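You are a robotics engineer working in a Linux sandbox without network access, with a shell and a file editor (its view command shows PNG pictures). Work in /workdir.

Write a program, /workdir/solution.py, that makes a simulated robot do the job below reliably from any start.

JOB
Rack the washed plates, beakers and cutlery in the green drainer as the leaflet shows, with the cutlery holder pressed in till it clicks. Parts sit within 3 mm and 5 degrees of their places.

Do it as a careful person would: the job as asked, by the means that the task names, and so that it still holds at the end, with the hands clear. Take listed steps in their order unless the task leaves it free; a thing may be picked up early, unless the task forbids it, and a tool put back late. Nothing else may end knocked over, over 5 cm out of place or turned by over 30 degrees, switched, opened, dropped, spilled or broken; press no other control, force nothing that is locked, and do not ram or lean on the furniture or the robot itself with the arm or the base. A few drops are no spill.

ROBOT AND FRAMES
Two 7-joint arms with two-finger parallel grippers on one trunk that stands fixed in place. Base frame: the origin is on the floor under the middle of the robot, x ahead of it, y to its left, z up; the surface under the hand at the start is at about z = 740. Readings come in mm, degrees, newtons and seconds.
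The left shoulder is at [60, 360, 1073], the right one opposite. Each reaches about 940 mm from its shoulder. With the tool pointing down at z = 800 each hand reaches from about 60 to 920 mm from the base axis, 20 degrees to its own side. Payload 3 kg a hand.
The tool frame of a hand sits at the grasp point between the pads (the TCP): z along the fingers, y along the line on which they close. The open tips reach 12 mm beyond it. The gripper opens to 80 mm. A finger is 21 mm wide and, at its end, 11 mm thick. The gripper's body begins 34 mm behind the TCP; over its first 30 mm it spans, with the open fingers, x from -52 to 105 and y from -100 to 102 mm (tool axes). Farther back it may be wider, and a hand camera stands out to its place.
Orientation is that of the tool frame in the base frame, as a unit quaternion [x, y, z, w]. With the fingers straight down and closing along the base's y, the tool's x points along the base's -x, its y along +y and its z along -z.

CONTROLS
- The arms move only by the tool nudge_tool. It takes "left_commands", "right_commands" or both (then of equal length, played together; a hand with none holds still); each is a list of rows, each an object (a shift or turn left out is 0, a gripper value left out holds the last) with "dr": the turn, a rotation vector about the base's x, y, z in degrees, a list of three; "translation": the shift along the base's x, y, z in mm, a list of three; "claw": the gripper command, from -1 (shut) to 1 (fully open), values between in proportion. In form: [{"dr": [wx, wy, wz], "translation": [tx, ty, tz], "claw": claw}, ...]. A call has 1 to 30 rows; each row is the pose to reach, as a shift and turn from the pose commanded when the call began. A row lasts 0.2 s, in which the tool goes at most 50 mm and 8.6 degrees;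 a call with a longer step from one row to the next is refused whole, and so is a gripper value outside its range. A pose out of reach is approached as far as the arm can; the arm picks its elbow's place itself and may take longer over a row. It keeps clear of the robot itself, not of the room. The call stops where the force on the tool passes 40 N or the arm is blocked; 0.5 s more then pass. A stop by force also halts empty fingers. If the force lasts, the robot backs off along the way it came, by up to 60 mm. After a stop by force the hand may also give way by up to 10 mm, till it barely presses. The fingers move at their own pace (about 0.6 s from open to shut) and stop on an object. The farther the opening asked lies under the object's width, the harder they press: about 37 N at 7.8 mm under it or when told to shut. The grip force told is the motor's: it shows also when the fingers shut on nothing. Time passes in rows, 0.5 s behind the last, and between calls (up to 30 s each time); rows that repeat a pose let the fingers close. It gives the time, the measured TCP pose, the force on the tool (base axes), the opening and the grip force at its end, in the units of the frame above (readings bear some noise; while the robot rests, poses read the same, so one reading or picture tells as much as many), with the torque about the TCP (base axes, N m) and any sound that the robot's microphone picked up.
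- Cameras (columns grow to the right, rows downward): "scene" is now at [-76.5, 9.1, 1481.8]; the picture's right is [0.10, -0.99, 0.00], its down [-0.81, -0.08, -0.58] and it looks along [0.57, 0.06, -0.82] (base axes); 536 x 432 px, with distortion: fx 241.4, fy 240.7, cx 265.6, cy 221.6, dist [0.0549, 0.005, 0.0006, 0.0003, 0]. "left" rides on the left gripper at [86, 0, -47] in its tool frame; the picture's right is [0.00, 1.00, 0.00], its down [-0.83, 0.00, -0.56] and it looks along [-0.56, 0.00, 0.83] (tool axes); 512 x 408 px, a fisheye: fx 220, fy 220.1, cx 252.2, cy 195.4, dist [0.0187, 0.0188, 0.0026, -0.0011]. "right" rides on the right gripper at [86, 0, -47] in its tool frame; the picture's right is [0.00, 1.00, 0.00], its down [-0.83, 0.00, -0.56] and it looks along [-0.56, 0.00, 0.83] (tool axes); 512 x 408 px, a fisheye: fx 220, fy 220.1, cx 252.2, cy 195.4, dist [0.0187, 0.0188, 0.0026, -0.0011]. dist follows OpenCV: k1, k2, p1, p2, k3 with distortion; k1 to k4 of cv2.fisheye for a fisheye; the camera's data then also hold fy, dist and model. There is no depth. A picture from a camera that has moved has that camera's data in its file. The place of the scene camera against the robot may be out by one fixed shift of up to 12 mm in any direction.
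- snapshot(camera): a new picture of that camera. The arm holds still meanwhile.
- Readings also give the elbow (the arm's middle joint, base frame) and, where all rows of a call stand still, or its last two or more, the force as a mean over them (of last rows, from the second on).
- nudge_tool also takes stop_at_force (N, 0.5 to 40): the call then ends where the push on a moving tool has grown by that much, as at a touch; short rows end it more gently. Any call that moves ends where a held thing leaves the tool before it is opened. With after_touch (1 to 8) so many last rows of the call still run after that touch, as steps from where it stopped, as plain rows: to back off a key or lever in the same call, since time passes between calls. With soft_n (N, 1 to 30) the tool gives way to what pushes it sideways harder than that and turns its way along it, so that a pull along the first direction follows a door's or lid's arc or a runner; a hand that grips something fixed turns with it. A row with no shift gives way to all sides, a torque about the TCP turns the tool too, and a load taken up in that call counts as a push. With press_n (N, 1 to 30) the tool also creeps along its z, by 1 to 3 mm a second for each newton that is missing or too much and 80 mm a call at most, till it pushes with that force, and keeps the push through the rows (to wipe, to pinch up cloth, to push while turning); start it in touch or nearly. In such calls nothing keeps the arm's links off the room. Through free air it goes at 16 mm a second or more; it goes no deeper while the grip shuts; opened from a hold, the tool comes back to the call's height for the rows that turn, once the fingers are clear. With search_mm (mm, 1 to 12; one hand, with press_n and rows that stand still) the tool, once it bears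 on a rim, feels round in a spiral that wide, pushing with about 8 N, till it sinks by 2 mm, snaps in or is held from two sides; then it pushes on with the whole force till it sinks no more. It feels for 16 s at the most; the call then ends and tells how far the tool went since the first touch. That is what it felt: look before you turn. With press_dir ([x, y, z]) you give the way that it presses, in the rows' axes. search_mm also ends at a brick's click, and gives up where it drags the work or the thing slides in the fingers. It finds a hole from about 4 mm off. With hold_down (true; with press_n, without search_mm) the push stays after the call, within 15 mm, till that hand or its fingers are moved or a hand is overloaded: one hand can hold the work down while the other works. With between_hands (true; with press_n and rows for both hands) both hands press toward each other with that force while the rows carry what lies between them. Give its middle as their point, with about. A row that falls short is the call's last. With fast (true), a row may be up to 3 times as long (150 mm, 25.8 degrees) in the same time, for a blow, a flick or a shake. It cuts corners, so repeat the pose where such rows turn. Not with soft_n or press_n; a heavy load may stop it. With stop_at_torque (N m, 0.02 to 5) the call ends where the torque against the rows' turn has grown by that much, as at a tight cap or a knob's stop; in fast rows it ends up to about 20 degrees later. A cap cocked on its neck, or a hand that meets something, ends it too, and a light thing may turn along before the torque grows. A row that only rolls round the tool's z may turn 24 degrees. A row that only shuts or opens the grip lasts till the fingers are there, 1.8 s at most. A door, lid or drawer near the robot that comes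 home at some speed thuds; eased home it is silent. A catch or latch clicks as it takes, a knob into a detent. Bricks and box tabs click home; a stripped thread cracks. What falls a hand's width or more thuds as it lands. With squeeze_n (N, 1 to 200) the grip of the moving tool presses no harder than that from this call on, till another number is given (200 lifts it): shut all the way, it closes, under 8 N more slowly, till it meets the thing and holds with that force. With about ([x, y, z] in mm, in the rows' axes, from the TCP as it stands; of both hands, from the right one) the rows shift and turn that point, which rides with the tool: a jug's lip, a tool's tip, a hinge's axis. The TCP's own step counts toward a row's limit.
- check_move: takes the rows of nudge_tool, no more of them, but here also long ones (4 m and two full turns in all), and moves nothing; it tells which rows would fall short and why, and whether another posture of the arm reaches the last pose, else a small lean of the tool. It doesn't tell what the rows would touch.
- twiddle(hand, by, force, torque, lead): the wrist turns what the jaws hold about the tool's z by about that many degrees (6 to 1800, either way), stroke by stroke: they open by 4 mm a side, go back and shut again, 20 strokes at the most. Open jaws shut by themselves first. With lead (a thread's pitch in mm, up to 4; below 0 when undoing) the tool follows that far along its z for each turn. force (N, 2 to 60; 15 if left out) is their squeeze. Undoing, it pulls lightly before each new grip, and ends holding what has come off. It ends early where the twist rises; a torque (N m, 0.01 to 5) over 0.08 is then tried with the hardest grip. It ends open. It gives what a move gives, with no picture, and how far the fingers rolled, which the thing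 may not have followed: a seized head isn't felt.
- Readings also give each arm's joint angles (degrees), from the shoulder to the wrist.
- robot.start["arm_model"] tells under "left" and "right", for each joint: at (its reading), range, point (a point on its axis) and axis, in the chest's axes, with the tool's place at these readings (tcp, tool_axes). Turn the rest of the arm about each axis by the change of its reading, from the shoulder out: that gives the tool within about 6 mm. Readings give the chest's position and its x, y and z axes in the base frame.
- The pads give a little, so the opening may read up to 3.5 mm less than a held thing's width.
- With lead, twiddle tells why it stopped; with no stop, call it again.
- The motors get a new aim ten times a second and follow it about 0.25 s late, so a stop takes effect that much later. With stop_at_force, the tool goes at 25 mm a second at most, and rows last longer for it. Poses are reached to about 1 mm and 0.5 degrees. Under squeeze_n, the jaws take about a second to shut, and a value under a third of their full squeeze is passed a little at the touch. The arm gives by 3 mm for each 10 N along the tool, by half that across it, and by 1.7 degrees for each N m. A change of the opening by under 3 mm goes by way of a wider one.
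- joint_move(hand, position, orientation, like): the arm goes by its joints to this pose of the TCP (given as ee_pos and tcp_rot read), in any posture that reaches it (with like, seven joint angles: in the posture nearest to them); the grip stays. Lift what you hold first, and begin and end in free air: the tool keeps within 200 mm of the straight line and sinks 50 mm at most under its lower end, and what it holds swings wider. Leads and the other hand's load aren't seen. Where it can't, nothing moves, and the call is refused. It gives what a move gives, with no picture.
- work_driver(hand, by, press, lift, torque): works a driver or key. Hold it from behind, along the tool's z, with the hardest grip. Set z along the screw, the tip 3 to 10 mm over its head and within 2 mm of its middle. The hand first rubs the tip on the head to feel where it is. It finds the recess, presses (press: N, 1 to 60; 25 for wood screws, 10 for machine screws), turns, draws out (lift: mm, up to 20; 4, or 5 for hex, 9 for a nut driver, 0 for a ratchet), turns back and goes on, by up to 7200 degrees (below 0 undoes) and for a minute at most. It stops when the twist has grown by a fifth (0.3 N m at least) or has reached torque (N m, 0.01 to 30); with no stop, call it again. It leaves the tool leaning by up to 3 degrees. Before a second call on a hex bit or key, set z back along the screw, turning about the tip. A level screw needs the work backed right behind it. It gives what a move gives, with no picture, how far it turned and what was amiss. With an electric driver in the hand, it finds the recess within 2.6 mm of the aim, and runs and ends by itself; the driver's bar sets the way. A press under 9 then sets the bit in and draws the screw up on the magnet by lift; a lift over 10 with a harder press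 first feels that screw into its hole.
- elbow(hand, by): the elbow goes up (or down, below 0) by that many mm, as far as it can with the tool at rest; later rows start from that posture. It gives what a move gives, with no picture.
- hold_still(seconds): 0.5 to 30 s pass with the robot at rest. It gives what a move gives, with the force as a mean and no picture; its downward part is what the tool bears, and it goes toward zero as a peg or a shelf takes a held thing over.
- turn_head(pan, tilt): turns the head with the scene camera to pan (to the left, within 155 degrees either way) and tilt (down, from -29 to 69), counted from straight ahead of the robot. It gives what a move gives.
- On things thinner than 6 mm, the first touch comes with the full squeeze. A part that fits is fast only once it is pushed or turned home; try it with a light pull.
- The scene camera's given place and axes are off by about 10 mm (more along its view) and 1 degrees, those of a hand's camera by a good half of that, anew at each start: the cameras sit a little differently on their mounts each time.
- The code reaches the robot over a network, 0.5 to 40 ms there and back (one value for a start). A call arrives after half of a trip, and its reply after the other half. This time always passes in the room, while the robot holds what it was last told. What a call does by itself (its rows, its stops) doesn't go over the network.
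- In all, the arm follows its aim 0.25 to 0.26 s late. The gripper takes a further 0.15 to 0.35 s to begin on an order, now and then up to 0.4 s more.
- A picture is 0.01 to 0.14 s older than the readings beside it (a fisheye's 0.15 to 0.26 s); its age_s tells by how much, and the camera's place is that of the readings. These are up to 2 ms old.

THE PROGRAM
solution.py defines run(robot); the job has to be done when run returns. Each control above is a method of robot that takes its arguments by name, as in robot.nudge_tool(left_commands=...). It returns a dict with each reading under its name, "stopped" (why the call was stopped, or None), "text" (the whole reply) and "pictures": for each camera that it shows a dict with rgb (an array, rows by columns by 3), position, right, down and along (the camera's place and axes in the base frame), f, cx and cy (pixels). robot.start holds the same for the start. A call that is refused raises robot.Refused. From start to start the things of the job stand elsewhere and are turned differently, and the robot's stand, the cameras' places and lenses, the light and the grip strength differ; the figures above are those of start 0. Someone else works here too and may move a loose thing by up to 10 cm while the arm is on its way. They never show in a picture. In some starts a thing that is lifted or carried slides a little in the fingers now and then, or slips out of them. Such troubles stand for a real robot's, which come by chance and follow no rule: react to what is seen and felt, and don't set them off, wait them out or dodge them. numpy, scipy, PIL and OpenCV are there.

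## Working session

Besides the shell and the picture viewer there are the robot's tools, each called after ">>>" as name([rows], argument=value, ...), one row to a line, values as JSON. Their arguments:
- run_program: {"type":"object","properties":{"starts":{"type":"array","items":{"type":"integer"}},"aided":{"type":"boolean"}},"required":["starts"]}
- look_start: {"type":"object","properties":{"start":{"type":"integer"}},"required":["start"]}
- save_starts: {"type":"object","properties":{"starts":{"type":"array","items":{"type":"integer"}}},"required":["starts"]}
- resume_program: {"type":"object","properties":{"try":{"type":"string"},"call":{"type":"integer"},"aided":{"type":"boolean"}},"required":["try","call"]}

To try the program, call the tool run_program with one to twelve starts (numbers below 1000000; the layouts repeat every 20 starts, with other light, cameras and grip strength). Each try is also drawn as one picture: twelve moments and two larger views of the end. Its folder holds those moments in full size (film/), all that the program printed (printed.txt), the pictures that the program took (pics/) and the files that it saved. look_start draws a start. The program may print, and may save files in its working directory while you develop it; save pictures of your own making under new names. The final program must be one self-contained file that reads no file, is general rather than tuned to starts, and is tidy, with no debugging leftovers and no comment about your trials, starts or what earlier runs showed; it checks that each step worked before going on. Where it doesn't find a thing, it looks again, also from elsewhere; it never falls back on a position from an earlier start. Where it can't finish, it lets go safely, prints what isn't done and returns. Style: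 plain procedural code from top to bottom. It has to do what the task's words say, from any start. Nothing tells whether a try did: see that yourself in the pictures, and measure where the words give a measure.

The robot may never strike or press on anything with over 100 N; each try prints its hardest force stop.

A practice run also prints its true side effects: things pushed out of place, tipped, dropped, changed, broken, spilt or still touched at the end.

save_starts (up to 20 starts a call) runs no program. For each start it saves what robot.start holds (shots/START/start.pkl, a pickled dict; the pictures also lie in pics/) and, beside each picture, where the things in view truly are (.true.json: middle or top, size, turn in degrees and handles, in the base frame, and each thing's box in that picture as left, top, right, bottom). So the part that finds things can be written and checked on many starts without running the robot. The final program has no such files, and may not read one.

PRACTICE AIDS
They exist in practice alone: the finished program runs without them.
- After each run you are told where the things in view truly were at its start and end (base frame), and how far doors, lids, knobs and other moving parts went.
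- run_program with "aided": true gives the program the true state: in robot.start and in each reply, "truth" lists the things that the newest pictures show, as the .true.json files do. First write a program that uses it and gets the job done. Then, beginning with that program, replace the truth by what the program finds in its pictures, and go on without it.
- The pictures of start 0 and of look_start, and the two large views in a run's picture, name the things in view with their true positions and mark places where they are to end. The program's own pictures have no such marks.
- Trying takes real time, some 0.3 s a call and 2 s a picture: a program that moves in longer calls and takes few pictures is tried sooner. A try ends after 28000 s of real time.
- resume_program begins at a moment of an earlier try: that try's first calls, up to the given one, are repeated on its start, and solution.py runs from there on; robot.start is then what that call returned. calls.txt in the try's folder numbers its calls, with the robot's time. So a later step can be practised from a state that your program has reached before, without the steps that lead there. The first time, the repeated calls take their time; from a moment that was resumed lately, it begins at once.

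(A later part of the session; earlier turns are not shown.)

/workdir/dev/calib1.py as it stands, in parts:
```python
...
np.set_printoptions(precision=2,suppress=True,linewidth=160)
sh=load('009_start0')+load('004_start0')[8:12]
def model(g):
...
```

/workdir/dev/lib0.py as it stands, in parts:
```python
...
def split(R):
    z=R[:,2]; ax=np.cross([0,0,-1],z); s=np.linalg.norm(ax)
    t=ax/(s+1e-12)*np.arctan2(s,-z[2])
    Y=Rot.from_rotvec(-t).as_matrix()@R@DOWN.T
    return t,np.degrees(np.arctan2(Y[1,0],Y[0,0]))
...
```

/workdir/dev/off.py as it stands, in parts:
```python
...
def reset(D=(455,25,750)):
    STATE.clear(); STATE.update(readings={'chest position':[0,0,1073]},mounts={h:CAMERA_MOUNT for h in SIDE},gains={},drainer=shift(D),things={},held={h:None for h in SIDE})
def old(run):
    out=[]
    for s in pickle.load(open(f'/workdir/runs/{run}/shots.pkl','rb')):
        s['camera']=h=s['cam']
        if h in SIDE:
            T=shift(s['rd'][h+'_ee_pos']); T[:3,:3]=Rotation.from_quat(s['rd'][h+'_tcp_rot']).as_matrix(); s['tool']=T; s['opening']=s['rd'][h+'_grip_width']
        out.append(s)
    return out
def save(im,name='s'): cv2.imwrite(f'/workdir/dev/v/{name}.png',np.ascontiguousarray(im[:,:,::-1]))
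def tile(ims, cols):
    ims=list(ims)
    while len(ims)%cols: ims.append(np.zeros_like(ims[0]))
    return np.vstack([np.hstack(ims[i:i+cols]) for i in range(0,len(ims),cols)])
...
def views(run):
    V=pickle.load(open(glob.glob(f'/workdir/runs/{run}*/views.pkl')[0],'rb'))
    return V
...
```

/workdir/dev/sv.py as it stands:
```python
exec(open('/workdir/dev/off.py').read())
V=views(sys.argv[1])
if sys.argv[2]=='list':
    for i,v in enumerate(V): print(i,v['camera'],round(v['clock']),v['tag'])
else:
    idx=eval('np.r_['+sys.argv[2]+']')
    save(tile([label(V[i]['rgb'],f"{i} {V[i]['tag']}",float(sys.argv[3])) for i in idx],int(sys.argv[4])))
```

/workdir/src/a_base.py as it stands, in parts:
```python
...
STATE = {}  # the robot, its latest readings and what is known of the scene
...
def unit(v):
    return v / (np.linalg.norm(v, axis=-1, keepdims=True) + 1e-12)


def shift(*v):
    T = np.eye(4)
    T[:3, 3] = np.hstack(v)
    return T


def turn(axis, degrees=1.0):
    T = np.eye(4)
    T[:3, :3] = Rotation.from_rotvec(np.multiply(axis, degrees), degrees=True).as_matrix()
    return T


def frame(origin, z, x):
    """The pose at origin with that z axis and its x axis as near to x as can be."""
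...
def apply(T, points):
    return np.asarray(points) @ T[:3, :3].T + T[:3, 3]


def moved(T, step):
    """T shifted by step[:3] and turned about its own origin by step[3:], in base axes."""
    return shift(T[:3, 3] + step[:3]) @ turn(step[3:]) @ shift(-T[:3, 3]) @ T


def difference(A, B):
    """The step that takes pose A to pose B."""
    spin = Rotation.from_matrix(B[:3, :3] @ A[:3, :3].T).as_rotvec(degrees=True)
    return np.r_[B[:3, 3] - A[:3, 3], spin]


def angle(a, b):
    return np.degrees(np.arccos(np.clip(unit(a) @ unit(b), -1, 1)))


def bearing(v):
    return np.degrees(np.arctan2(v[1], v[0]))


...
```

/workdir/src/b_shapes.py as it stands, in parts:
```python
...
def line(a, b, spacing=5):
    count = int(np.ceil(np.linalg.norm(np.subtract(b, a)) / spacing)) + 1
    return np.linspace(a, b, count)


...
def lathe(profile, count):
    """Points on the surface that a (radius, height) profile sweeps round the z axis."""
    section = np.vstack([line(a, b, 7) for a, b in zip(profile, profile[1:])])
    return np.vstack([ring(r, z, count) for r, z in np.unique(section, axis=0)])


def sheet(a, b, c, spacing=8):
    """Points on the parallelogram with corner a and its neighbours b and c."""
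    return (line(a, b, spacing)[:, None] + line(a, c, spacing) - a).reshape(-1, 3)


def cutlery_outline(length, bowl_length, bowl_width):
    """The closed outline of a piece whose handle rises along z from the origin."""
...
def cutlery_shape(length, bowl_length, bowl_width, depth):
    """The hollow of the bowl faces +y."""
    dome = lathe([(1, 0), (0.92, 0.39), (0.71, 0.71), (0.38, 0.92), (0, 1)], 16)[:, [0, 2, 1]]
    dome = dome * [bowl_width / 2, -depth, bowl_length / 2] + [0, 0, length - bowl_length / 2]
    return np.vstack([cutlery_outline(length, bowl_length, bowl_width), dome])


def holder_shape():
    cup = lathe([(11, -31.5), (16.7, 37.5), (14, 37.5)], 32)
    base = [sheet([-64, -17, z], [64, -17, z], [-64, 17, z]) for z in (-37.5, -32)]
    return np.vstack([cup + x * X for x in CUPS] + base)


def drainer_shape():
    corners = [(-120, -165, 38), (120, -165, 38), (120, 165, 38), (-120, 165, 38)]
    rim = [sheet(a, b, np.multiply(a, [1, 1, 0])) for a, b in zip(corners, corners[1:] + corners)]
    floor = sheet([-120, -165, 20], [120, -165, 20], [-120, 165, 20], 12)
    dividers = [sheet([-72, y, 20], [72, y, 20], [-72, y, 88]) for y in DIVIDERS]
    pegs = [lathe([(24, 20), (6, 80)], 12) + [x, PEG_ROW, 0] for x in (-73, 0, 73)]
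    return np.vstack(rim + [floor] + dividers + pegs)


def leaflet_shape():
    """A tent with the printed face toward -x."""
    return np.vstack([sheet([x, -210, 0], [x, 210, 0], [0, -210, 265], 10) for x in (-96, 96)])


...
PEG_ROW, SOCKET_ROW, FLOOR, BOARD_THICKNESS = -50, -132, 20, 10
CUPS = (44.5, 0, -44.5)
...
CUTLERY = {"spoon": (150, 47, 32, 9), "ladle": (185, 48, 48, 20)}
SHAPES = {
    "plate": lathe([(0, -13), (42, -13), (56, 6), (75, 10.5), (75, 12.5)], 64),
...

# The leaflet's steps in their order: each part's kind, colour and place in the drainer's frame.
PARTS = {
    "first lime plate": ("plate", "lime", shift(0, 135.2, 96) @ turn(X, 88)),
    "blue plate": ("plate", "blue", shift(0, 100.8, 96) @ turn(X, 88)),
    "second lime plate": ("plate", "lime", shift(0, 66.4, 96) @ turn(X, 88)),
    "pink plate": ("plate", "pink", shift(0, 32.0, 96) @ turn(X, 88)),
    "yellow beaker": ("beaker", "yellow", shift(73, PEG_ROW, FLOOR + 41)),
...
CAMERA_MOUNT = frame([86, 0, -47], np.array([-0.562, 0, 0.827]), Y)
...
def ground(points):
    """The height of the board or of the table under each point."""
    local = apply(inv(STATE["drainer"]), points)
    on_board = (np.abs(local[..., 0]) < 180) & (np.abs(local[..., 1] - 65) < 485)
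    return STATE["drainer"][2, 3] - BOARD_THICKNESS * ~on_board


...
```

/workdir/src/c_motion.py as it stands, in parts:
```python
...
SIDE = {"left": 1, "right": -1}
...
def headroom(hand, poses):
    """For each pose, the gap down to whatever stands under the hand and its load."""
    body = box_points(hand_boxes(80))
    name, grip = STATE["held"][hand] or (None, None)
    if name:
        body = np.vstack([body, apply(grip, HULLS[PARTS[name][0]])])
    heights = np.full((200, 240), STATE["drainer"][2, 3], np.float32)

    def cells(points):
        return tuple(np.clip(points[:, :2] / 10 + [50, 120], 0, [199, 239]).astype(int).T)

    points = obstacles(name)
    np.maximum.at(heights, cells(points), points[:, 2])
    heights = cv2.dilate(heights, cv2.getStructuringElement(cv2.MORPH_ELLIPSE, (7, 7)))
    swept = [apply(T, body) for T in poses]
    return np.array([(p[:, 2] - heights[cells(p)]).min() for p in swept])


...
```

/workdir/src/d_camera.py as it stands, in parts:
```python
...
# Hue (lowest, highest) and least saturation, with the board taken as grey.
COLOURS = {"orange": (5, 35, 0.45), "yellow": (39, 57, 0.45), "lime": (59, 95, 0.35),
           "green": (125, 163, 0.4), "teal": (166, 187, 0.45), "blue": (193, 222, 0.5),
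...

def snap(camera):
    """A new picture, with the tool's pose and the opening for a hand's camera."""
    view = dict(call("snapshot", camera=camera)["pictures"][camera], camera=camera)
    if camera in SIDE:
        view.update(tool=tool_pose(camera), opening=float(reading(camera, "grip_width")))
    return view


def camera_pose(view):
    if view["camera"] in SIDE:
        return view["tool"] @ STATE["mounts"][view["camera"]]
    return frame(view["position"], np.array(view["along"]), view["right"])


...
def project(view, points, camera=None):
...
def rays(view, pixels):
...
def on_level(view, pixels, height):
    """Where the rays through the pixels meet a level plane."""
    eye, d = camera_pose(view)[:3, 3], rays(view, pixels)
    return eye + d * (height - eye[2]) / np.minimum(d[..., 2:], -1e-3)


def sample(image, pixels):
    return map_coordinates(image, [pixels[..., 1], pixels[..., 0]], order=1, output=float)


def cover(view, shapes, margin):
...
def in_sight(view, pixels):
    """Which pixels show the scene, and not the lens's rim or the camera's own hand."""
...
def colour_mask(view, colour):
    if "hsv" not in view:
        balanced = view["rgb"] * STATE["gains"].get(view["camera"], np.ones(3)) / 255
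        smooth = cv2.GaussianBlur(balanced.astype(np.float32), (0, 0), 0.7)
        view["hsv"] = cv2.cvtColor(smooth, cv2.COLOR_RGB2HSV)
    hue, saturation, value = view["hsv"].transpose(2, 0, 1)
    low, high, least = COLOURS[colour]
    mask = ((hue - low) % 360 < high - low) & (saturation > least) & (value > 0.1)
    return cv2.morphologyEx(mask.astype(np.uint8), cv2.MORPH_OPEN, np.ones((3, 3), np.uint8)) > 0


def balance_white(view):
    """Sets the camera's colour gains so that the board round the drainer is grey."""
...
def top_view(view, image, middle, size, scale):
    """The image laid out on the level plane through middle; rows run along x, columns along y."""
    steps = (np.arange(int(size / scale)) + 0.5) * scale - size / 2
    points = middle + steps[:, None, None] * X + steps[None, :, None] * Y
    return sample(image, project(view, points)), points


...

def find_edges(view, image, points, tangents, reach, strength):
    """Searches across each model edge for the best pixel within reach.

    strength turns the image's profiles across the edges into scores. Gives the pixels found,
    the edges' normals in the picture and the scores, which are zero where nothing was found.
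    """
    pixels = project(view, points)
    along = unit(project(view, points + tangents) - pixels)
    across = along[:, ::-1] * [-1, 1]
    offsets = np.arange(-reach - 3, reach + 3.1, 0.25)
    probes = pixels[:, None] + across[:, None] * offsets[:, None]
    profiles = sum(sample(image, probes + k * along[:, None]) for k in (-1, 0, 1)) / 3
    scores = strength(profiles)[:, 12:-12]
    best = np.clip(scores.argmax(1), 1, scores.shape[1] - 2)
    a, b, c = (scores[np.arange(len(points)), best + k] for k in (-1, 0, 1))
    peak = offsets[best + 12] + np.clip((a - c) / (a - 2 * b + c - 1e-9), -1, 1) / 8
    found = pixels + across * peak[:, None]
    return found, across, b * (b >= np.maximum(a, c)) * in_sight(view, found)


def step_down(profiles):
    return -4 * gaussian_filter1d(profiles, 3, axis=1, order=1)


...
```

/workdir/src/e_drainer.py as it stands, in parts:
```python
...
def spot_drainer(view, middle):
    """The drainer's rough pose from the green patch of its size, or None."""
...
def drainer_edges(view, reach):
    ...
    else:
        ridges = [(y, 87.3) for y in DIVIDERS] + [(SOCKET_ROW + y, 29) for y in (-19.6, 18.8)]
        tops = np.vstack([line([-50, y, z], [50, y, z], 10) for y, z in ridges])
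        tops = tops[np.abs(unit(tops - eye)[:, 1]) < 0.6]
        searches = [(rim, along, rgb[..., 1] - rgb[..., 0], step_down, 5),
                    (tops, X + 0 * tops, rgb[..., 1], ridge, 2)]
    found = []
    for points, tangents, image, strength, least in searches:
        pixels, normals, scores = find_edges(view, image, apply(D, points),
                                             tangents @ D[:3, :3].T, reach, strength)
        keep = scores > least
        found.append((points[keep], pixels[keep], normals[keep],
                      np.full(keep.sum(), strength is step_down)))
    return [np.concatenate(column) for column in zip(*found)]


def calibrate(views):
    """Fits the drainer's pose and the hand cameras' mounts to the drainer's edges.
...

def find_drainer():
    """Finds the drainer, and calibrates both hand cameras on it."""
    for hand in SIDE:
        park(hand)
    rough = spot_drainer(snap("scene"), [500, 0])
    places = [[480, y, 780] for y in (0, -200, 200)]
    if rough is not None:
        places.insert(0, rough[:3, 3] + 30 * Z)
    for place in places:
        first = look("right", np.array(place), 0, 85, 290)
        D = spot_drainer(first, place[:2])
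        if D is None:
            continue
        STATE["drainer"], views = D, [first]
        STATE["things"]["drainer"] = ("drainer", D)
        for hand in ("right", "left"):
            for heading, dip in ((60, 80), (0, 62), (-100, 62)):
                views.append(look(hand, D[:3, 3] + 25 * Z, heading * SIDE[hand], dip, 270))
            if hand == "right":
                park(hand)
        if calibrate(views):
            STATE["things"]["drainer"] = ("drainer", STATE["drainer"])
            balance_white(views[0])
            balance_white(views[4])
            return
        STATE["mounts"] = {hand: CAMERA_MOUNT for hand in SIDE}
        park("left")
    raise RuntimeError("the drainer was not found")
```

View /workdir/dev/v/s.png

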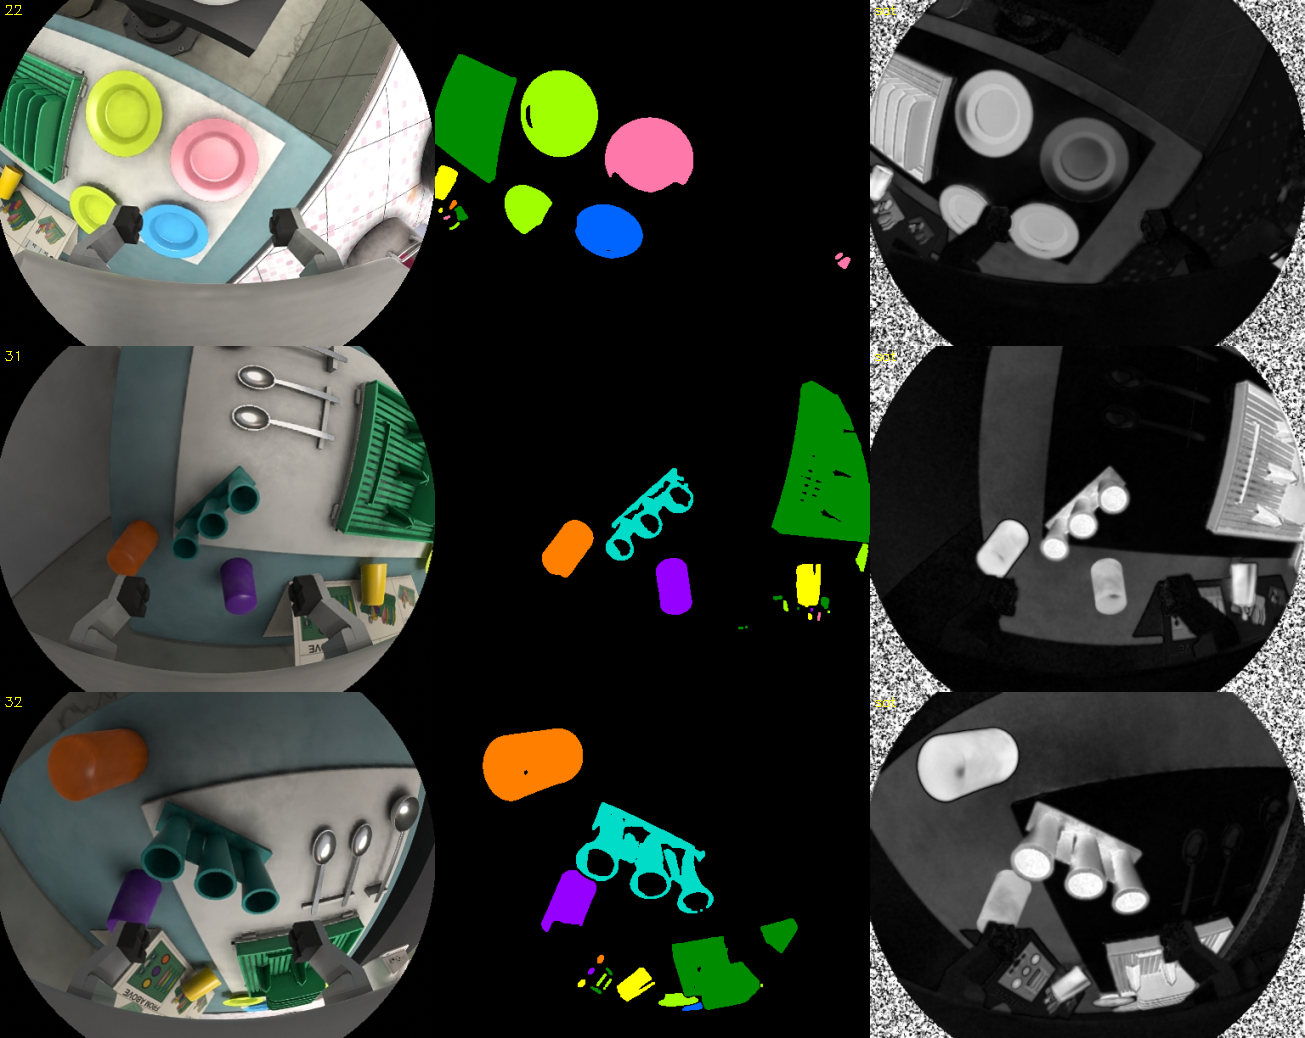

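```bash
cd /workdir; python - <<'E'
p='src/d_camera.py'; s=open(p).read()
a=s.index('COLOURS = {'); b=s.index('def snap')
s=s[:a]+'''COLOURS = {"orange": (5, 36, 0.4), "yellow": (38, 62, 0.4), "lime": (54, 95, 0.3),
           "green": (125, 163, 0.4), "teal": (165, 187, 0.33), "blue": (190, 222, 0.42),
           "purple": (252, 300, 0.3), "pink": (315, 368, 0.1)}


'''+s[b:]
s=s.replace("& (value > 0.1)","& (value > 0.035)")
a=s.index('def find_edges'); b=s.index('def step_down')
s=s[:a]+'''def find_edges(view, image, pixels, across, reach, strength):
    """Searches from each pixel along its normal for the strongest edge within reach.

    strength turns the image's profiles into scores. Gives the pixels found and their scores,
    which are zero where there is no edge in sight.
    """
    offsets = np.arange(-reach - 3, reach + 3.1, 0.25)
    probes = pixels[:, None] + across[:, None] * offsets[:, None]
    along = across[:, None, ::-1] * [1, -1]
    scores = strength(sum(sample(image, probes + k * along) for k in (-1, 0, 1)) / 3)[:, 12:-12]
    best = np.clip(scores.argmax(1), 1, scores.shape[1] - 2)
    a, b, c = (scores[np.arange(len(pixels)), best + k] for k in (-1, 0, 1))
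    peak = offsets[best + 12] + np.clip((a - c) / (a - 2 * b + c - 1e-9), -1, 1) / 8
    found = pixels + across * peak[:, None]
    return found, b * (b >= np.maximum(a, c)) * in_sight(view, found)


def project_edges(view, points, tangents):
    """The pixels of points on model edges, and the edges' normals in the picture."""
    pixels = project(view, points)
    return pixels, unit(project(view, points + tangents) - pixels)[..., ::-1] * [-1, 1]


'''+s[b:]
s+='''

def colour_step(profiles):
    """The change from the colour at each profile's start toward that at its end."""
    way = unit(profiles[:, -12:-4].mean(1) - profiles[:, 4:12].mean(1))
    return -step_down((profiles * way[:, None]).sum(2))
'''
s=s.replace('''def sample(image, pixels):
''','''def sample(image, pixels):
    if image.ndim == 3:
        return np.stack([sample(image[..., i], pixels) for i in range(3)], axis=-1)
''')
open(p,'w').write(s)
p='src/e_drainer.py'; s=open(p).read()
s=s.replace('''        pixels, normals, scores = find_edges(view, image, apply(D, points),
                                             tangents @ D[:3, :3].T, reach, strength)
''','''        pixels, normals = project_edges(view, apply(D, points), tangents @ D[:3, :3].T)
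        pixels, scores = find_edges(view, image, pixels, normals, reach, strength)
''')
open(p,'w').write(s)
p='src/b_shapes.py'; s=open(p).read()
a=s.index('def holder_shape'); b=s.index('def drainer_shape')
s=s[:a]+'''def holder_pieces():
    cup = lathe([(11, -31.5), (16.7, 36.8), (16, 37.5)], 32)
    base = np.vstack([sheet([-64, -17, z], [64, -17, z], [-64, 17, z]) for z in (-37.5, -32)])
    web = np.vstack([sheet([-44, y, -32], [44, y, -32], [-44, y, 17.5]) for y in (-1.5, 1.5)])
    return [cup + x * X for x in CUPS] + [base, web]


def hull(points):
    return points[ConvexHull(points).vertices]


'''+s[b:]
a=s.index('SHAPES = {'); b=s.index("# The leaflet's steps")
s=s[:a]+'''PIECES = {
    "plate": [lathe([(0, -13), (42, -13), (56, 6)], 64), lathe([(56, 6), (75, 10.5), (75, 12.5)], 64)],
    "beaker": [lathe([(29, -41), (29, -39), (23.4, 39.5), (22, 41), (0, 41)], 40)],
    "holder": holder_pieces(),
    "spoon": [cutlery_shape(*CUTLERY["spoon"])],
    "ladle": [cutlery_shape(*CUTLERY["ladle"])],
    "drainer": [drainer_shape()],
    "leaflet": [leaflet_shape()],
}
SHAPES = {kind: np.vstack(pieces) for kind, pieces in PIECES.items()}
HULLS = {kind: [hull(piece) for piece in pieces] for kind, pieces in PIECES.items()}

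'''+s[b:]
open(p,'w').write(s)
p='src/c_motion.py'; s=open(p).read()
s=s.replace("apply(grip, HULLS[PARTS[name][0]])","apply(grip, SHAPES[PARTS[name][0]])")
open(p,'w').write(s)
E
cat > src/f_parts.py <<'E'

# ---------------------------------------------------------------- seeing coloured parts

def patches(view, colour):
    """The contours of the patches of a colour."""
    mask = cv2.morphologyEx(np.uint8(colour_mask(view, colour)), cv2.MORPH_CLOSE,
                            np.ones((3, 3), np.uint8))
    contours = cv2.findContours(mask, cv2.RETR_EXTERNAL, cv2.CHAIN_APPROX_NONE)[0]
    return [contour[:, 0] for contour in contours if len(contour) > 16]


def sightings(view, colour):
    """Places on the table where a patch of the colour is big enough for a part; biggest first."""
    found = []
    for contour in patches(view, colour):
        flat = on_level(view, contour, STATE["drainer"][2, 3] + 25)
        moments = cv2.moments(flat[:, :2].astype(np.float32))
        if 1000 < moments["m00"] < 50000:
            place = np.r_[moments["m10"], moments["m01"], 0] / moments["m00"] + flat[0, 2] * Z
            local = apply(inv(STATE["drainer"]), place)
            if -300 < local[0] < 450 and -680 < local[1] < 750:
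                found.append((moments["m00"], place))
    return [place for _, place in sorted(found, key=lambda item: -item[0])]


def outline(view, colour, middle, radius):
    """The eye, and rays and outward normals along the edge of the colour near a place."""
    eye = camera_pose(view)[:3, 3]
    points, normals = [np.zeros((0, 2))], [np.zeros((0, 2))]
    close = [c for c in patches(view, colour)
             if np.linalg.norm(np.cross(rays(view, c), middle - eye), axis=1).min() < radius]
    for contour in close:
        if cv2.contourArea(contour) > 0.12 * max(map(cv2.contourArea, close)):
            along = gaussian_filter1d(contour.astype(float), 2.5, axis=0, order=1, mode="wrap")
            points.append(contour)
            normals.append(unit(along)[:, ::-1] * [-1, 1])
    points, normals = np.vstack(points), np.vstack(normals)
    keep = np.flatnonzero(np.linalg.norm(np.cross(rays(view, points), middle - eye), axis=1) < radius)
    keep = keep[::len(keep) // 200 + 1]
    pixels, scores = find_edges(view, view["rgb"], points[keep] + 0.5 * normals[keep],
                                normals[keep], 2, colour_step)
    pixels, normals = pixels[scores > 2], normals[keep][scores > 2]
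    d = rays(view, pixels)
    edge = np.cross(d, rays(view, pixels + normals[:, ::-1] * [1, -1]))
    outward = unit(edge * np.sign((edge * (rays(view, pixels + normals) - d)).sum(1))[:, None])
    return eye, d, outward


def silhouette_gaps(kind, T, eye, d):
    """How far each ray passes outside the part, with the normal and the point it passes."""
    sight = frame(eye, T[:3, 3] - eye, [0.36, 0.48, 0.8])
    seen = d @ sight[:3, :3]
    seen = seen[:, :2] / np.maximum(seen[:, 2:], 0.05)
    options = []
    for piece in HULLS[kind]:
        points = apply(inv(sight) @ T, piece)
        flat = points[:, :2] / np.maximum(points[:, 2:], 5)
        ends = cv2.convexHull(flat.astype(np.float32), returnPoints=False)[:, 0]
        ends = np.column_stack([ends, np.roll(ends, -1)])
        start, run = flat[ends[:, 0]], flat[ends[:, 1]] - flat[ends[:, 0]]
        out = unit(run)[:, ::-1] * [1, -1]
        k = (seen @ out.T - (start * out).sum(1)).argmax(1)
        share = np.clip(((seen - start[k]) * run[k]).sum(1) / ((run[k] ** 2).sum(1) + 1e-12), 0, 1)
        contact = points[ends[k, 0]] + (points[ends[k, 1]] - points[ends[k, 0]]) * share[:, None]
        normal = unit(np.column_stack([out[k], -(start[k] * out[k]).sum(1)])) @ sight[:3, :3].T
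        gap = (normal * d).sum(1) * np.linalg.norm(contact, axis=1)
        options.append(np.column_stack([gap, normal, apply(sight, contact)]))
    options = np.array(options)
    best = options[options[..., 0].argmin(0), np.arange(len(d))]
    return best[:, 0], best[:, 1:4], best[:, 4:]


def improve(T, gaps, normals, points, weights, stiffness):
    """The pose after the small move that best closes gaps along the normals at points of it."""
    J = np.column_stack([normals, np.cross(points - T[:3, 3], normals) * np.pi / 180])
    return moved(T, np.linalg.solve(J.T @ (J * weights[:, None]) + stiffness * np.eye(6),
                                    J.T @ (gaps * weights)))


def sinkage(kind, T):
    """How far the part's lowest point lies under the board or table, and that point."""
    points = apply(T, SHAPES[kind])
    depths = ground(points) - points[:, 2]
    return depths.max(), points[depths.argmax()]


def fit_shape(kind, T, outlines, resting, scales=(12, 8, 5, 3, 2, 1, 1, 0.7, 0.7)):
    """Moves the part till its silhouettes lie on the outlines.

    Gives its pose and, for each outline, the share of it that fits.
    """
    if min(len(d) for _, d, _ in outlines) < 15:
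        return T, np.zeros(len(outlines))
    outward = np.vstack([normals for _, _, normals in outlines])
    for scale in scales:
        terms = [silhouette_gaps(kind, T, eye, d) for eye, d, _ in outlines]
        gaps, normals, points = map(np.concatenate, zip(*terms))
        weights = ((normals * outward).sum(1) > 0.6) / (1 + (gaps / scale) ** 2) ** 1.5
        if resting:
            depth, lowest = sinkage(kind, T)
            gaps, normals, points = np.r_[gaps, depth], np.r_[normals, [Z]], np.r_[points, [lowest]]
            weights = np.r_[weights, 8 / (1 + (depth / (3 * scale)) ** 2)]
        T = improve(T, gaps, normals, points, weights, 0.05)
    return T, np.array([np.mean(np.exp(-0.5 * (silhouette_gaps(kind, T, eye, d)[0] / 1.2) ** 2))
                        for eye, d, _ in outlines])


def outlines_of(name, views, middle, slack):
    kind, colour, _ = PARTS[name]
    radius = np.linalg.norm(SHAPES[kind], axis=1).max() + slack
    return [outline(view, colour, middle, radius) for view in views]


def guesses(kind, place):
    """The ways in which a part may rest at a place."""
    tilts = {"plate": {0: 360, 180: 360, 35: 90, 80: 60}, "holder": {0: 30, 90: 30},
             "beaker": {0: 360, 180: 360, 50: 60, 94: 45}}[kind]
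    poses = [shift(place) @ turn(Z, yaw) @ turn(X, tilt) for tilt, spacing in tilts.items()
             for yaw in range(0, 180 if (kind, tilt) == ("holder", 0) else 360, spacing)]
    return [shift(0, 0, sinkage(kind, T)[0]) @ T for T in poses]


def fit_part(name, views, place):
    """The best pose of a coloured part near a place, and how well the worst view bears it out."""
    kind = PARTS[name][0]
    outlines = outlines_of(name, views, place, 25)
    sparse = [(eye, d[::3], outward[::3]) for eye, d, outward in outlines]
    fits = [fit_shape(kind, T, sparse, True) for T in guesses(kind, place)]
    fits = sorted(fits, key=lambda fit: min(abs(sinkage(kind, fit[0])[0]), 20) / 100 - fit[1].mean())
    T, shares = fit_shape(kind, fits[0][0], outlines_of(name, views, fits[0][0][:3, 3], 8), True)
    return T, shares.min()
E
cat >> dev/off.py <<'E'
def setup(run):
    V=views(run); reset(); STATE['drainer']=spot_drainer(V[1],V[1]['tool'][:2,3]); ok=calibrate(V[1:8]); balance_white(V[1]); balance_white(V[5]); balance_white(V[0])
    print(run,ok,STATE['drainer'][:3,3],round(bearing(STATE['drainer'][:3,0]),2),[difference(CAMERA_MOUNT,STATE['mounts'][h]).round(1) for h in SIDE]); return V
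def draw(v,kind,T,im=None,sc=1,col=(255,0,0)):
    im=cv2.resize(v['rgb'],None,fx=sc,fy=sc,interpolation=cv2.INTER_CUBIC) if im is None else im
    for P in HULLS[kind] if kind not in CUTLERY else []:
        px=(project(v,apply(T,P))+.5)*sc-.5; cv2.polylines(im,[np.int32(cv2.convexHull(np.float32(px))*16)],True,col,1,cv2.LINE_AA,4)
    if kind in CUTLERY:
        px=(project(v,apply(T,cutlery_outline(*CUTLERY[kind][:3])))+.5)*sc-.5; cv2.polylines(im,[np.int32(px*16)],True,col,1,cv2.LINE_AA,4)
    return im
TN={'plate':'small plate','beaker':'beaker','holder':'cutlery holder','spoon':'rice spoon','ladle':'small ladle'}
def tr(v,kind,p):
    t=[t for t in v['truth'] if t['name']==TN[kind]]
    return min(t,key=lambda t:np.linalg.norm(t['centre']-p)) if t else dict(centre=np.zeros(3),tilt=0,yaw=0)
E
cat > dev/ev1.py <<'E'
exec(open('/workdir/dev/off.py').read())
for run in sys.argv[1:]:
    V=setup(run); C=[i for i,v in enumerate(V) if v['tag'].split(' look')[0] in ('small plate','beaker','cutlery holder')]
    for i in C[::2]:
        a,b=V[i],V[i+1]; kind={'sma':'plate','bea':'beaker','cut':'holder'}[a['tag'][:3]]
        aim=on_level(a,[a['cx'],a['cy']],775)
        _,name,place=min(((np.linalg.norm(p-aim),n,p) for n,(k,c,_) in PARTS.items() if k==kind for p in sightings(a,c)),key=lambda x:x[0])
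        t0=time.time(); T1,q1=fit_part(name,[a],place); T,q=fit_part(name,[a,b],T1[:3,3]); t=tr(b,kind,T[:3,3])
        print(i,name[-12:],T1[:3,3]-t['centre'],round(angle(T1[:3,2],Z),1),round(q1,2),'|',T[:3,3]-t['centre'],round(angle(T[:3,2],Z),1),t['tilt'],round(q,2),'axis',round(bearing(T[:3,2])) if t['tilt'] else '',(round(bearing(T[:3,1]),1),t['yaw']) if kind=='holder' else '',round(time.time()-t0,1))
E
python dev/ev1.py 015_start38
```

```text
015_start38 True [454.92  74.44 750.91] 0.15 [array([  1. ,   3.8, -15.8,   0. ,  -0.4,  -0.8]), array([ 1. , -1.6,  1.3,  0.4, -0.3,  0.6])]
16 t lime plate [-1.11  0.36  0.47] 0.4 0.95 | [-0.76  0.75  0.53] 0.6 0 0.9 axis   0.7
18 blue plate [-1.25 -0.45  1.  ] 0.4 0.76 | [-0.95 -0.05 -0.03] 0.3 0 0.75 axis   0.8
20 t lime plate [-1.   -0.07  0.93] 0.6 0.97 | [-0.5   0.3  -0.34] 0.2 0 0.94 axis   0.7
22 pink plate [-1.09 -0.38  0.97] 0.7 0.86 | [-0.7   0.27  0.09] 0.3 0 0.77 axis   0.7
25 range beaker [-56.18  -3.52   0.8 ] 0.0 0.99 | [-56.18  -3.52   0.8 ] 0.0 0 0.07 axis   0.7
27 urple beaker [-1.1  -0.74  0.81] 0.2 0.97 | [-0.29 -0.75  0.23] 0.2 0 0.92 axis   0.7
29 ellow beaker [-1.44 -1.34  1.27] 54.7 0.95 | [-0.54  0.03  0.93] 53.7 53 0.78 axis 0  0.7
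31 tlery holder [-0.22 -0.4   1.23] 0.9 0.93 | [ 0.42 -0.47  0.56] 0.3 0 0.86 axis  (np.float64(50.5), -130.0) 1.8
```

```bash
cd /workdir
cat > /tmp/t.py <<'E'
exec(open('/workdir/dev/off.py').read())
V=setup('015_start38'); L=shift(793,84,740)@turn(Z,1); ims=[]
for i in (15,28,29):
    v=V[i]; im=v['rgb'].copy()
    for a,b in [((-96,-210,0),(-96,210,0)),((0,-210,265),(0,210,265))]+[((x,y,0),(0,y,265)) for x in (-96,96) for y in (-210,210)]:
        cv2.polylines(im,[np.int32(project(v,apply(L,line(a,b))))],False,(255,0,0),1)
    ims.append(im)
save(tile(ims,3))
E
python /tmp/t.py
```

```text
015_start38 True [454.92  74.44 750.91] 0.15 [array([  1. ,   3.8, -15.8,   0. ,  -0.4,  -0.8]), array([ 1. , -1.6,  1.3,  0.4, -0.3,  0.6])]
```

View /workdir/dev/v/s.png

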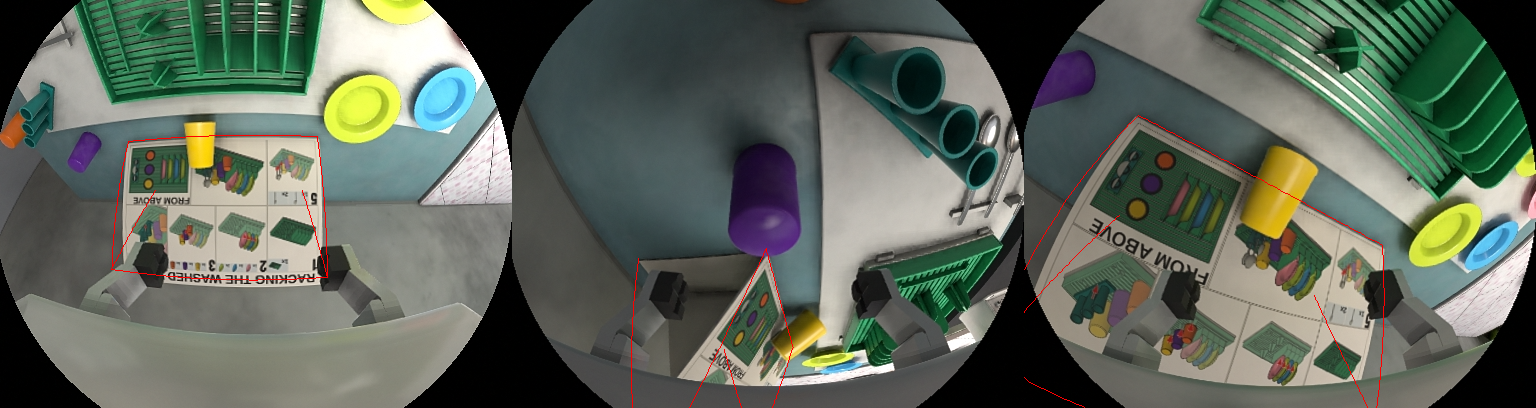

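```bash
cd /workdir; python - <<'E'
p='src/b_shapes.py'; s=open(p).read()
s=s.replace('''    """A tent with the printed face toward -x."""
    return np.vstack([sheet([x, -210, 0], [x, 210, 0], [0, -210, 265], 10) for x in (-96, 96)])''','''    """A leaning card and its prop; the origin is the middle of the card's foot."""
    return np.vstack([sheet([x, -214, 0], [x, 214, 0], [134, -214, 265], 9) for x in (0, 193)])''')
open(p,'w').write(s)
p='src/d_camera.py'; s=open(p).read()
s+='''

def best_matches(image, grid, points, weights, yaws, doubled=False):
    """For each yaw, the score and pose at which a pattern of weighted points fits a top view best.

    With doubled, image and weights are complex and stand for edges, by twice their angle.
    """
    scale, spectrum, found = grid[1, 0, 0] - grid[0, 0, 0], fft2(image), []
    for yaw in yaws:
        pattern = np.zeros(image.shape, complex)
        cells = np.round(apply(turn(Z, yaw), points)[:, :2] / scale).astype(int)
        np.add.at(pattern, tuple(cells.T), weights * np.exp(2j * np.radians(yaw) * doubled))
        scores = ifft2(spectrum * fft2(pattern).conj()).real
        best = np.unravel_index(scores.argmax(), scores.shape)
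        found.append((scores[best], shift(grid[best]) @ turn(Z, yaw)))
    return sorted(found, key=lambda match: -match[0])
'''
open(p,'w').write(s)
p='src/e_drainer.py'; s=open(p).read()
a=s.index('def find_drainer')
s=s[:a]+'''def spot_leaflet(views):
    """The leaflet's pose, from where its white foot meets the bluish table, and a score to 1."""
    D, table = STATE["drainer"], 0
    for view in views:
        red, _, blue = (view["rgb"] * STATE["gains"].get(view["camera"], 1)).transpose(2, 0, 1)
        tint = np.clip((blue - red) / (blue + red + 20) / 0.07, 0, 1)
        seen, grid = top_view(view, tint, apply(D, [250, 50, -BOARD_THICKNESS]), 900, 2.5)
        table = np.maximum(table, seen)
    table *= np.abs(apply(inv(D), grid)[..., 0] - 270) < 110
    strips = [(-6, -208, 208, 1), (5, -208, 208, -1), (5, -240, -214, 0.3), (5, 214, 240, 0.3)]
    points = [line([x, a, 0], [x, b, 0], 2.5) for x, a, b, _ in strips]
    weights = np.concatenate([np.full(len(p), s[3] / len(p)) for p, s in zip(points, strips)])
    score, T = best_matches(table, grid, np.vstack(points), weights, np.arange(-15, 15.1, 1))[0]
    return T, score / 1.6


'''+s[a:]
open(p,'w').write(s)
E
cat > src/g_cutlery.py <<'E'

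# ---------------------------------------------------------------- seeing cutlery

def cutlery_edges(kind):
    """Points along a piece's outline, and its direction there."""
    points = cutlery_outline(*CUTLERY[kind][:3])
    return points, unit(np.roll(points, -1, axis=0) - np.roll(points, 1, axis=0))


def brightness(view):
    return np.log(view["rgb"].mean(2) + 20.0)


def spot_cutlery(view, kind, middle, size, avoid):
    """Level poses at which a piece's outline fits the view's edges, best first, with scores."""
    middle = np.r_[middle[:2], STATE["drainer"][2, 3] + CUTLERY[kind][3]]
    image, grid = top_view(view, brightness(view), middle, size, 1.5)
    along_x, along_y = np.gradient(cv2.GaussianBlur(image, (0, 0), 0.8))
    edges = (along_x + 1j * along_y) ** 2
    edges /= np.abs(edges) + 0.03 ** 2
    colourful = top_view(view, colour_mask(view, "green") | colour_mask(view, "teal"),
                         middle, size, 1.5)[0]
    edges *= (cv2.dilate(colourful, np.ones((5, 5))) < 0.5) & (image > 0)
    edges *= cv2.erode(np.uint8(image > 0), np.ones((9, 9), np.uint8))
    for points in avoid:
        cells = np.round((points[:, 1::-1] - grid[0, 0, 1::-1]) / 1.5).astype(np.int32)
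        edges *= cv2.polylines(np.ones(image.shape), [cells], True, 0, 7)
    flat = turn(X, 90) @ shift(0, 0, -CUTLERY[kind][0] / 2)
    points, tangents = cutlery_edges(kind)
    tangents = tangents @ flat[:3, :3].T
    weights = -(tangents[:, 0] + 1j * tangents[:, 1]) ** 2 / len(points)
    matches = best_matches(edges, grid, apply(flat, points), weights, range(0, 360, 2), True)
    return [(score, T @ flat) for score, T in matches]


def either_step(profiles):
    return np.abs(step_down(profiles))


def fit_cutlery(kind, T, views, reaches=(5, 4, 3, 2, 2, 2)):
    """Moves a piece till its outline lies on edges; gives its pose and the worst view's share."""
    points, tangents = cutlery_edges(kind)
    for reach in reaches:
        terms, shares = [], []
        for view in views:
            placed, along = apply(T, points), tangents @ T[:3, :3].T
            pixels, across = project_edges(view, placed, along)
            found, scores = find_edges(view, brightness(view), pixels, across, reach, either_step)
            normals = unit(np.cross(rays(view, found), along))
            gaps = (normals * (camera_pose(view)[:3, 3] - placed)).sum(1)
            weights = scores ** 2 / (scores ** 2 + 0.03 ** 2) / (1 + (2.5 * gaps / reach) ** 2)
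            terms.append((gaps, normals, placed, weights))
            shares.append(weights.sum() / max(in_sight(view, pixels).sum(), 30))
        T = improve(T, *map(np.concatenate, zip(*terms)), 0.3)
    return T, min(shares)
E
cat > /tmp/t.py <<'E'
exec(open('/workdir/dev/off.py').read())
V=setup('015_start38'); t=time.time(); T,q=spot_leaflet(V[1:8]); print(T[:3,3],bearing(T[:3,0]),q,time.time()-t,'true',793-96.5,84,1)
ims=[]
def test(vs,mid):
    out=[draw(v,'spoon',np.eye(4),sc=3) for v in vs]; avoid=[]
    for kind in ('ladle','spoon','spoon'):
        t=time.time(); m=spot_cutlery(vs[0],kind,mid,384,avoid); T0=m[0][1]; T,q=fit_cutlery(kind,T0,vs); L=CUTLERY[kind][0]
        print(kind,round(m[0][0],2),apply(T0,[0,0,L/2]),'|',apply(T,[0,0,0]),apply(T,[0,0,L]),T[:3,1],round(q,2),round(time.time()-t,1))
        avoid.append(apply(T,cutlery_edges(kind)[0]))
        for v,im in zip(vs,out): draw(v,kind,T,im,3)
    return out
o=test(V[33:35],np.array([385,-215,760])); ims+=[o[0][300:800,450:1050],o[1][250:850,600:1350][:500]]
sh=old('009_start0'); reset(); STATE['drainer']=spot_drainer(sh[0],[400,0]); calibrate([sh[i] for i in [0,1,2,4,15,16,18]])
o=test(sh[12:14],np.array([335,-265,760])); ims+=[o[0][300:800,450:1050],o[1][350:850,450:1200]]
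save(np.vstack([np.hstack(ims[:2]),np.hstack(ims[2:])]))
E
python /tmp/t.py
```

```text
015_start38 True [454.92  74.44 750.91] 0.15 [array([  1. ,   3.8, -15.8,   0. ,  -0.4,  -0.8]), array([ 1. , -1.6,  1.3,  0.4, -0.3,  0.6])]
[701.04  81.33 740.91] 1.0 0.9049240986856991 0.5927011966705322 true 696.5 84 1
ladle 0.84 [ 319.75 -221.75  770.91] | [ 319.03 -130.38  771.53] [ 318.71 -315.38  770.26] [ 0.01 -0.01  1.  ] 0.73 1.1
spoon 0.82 [ 382.75 -205.25  759.91] | [ 382.55 -129.69  761.43] [ 383.35 -279.63  757.2 ] [ 0.03 -0.03  1.  ] 0.66 0.8
spoon 0.61 [ 439.75 -205.25  759.91] | [ 440.32 -129.33  760.25] [ 441.54 -279.12  752.45] [ 0.08 -0.05  1.  ] 0.49 0.9
ladle 0.77 [ 268.25 -271.75  769.71] | [ 269.71 -180.31  771.94] [ 269.57 -365.3   769.63] [ 0.02 -0.01  1.  ] 0.64 1.3
spoon 0.85 [ 332.75 -255.25  758.71] | [ 333.16 -180.05  760.42] [ 333.15 -330.04  758.63] [ 0.02 -0.01  1.  ] 0.7 1.3
spoon 0.73 [ 391.25 -255.25  758.71] | [ 390.76 -179.59  758.28] [ 390.28 -329.58  759.58] [0.03 0.01 1.  ] 0.51 1.2
```

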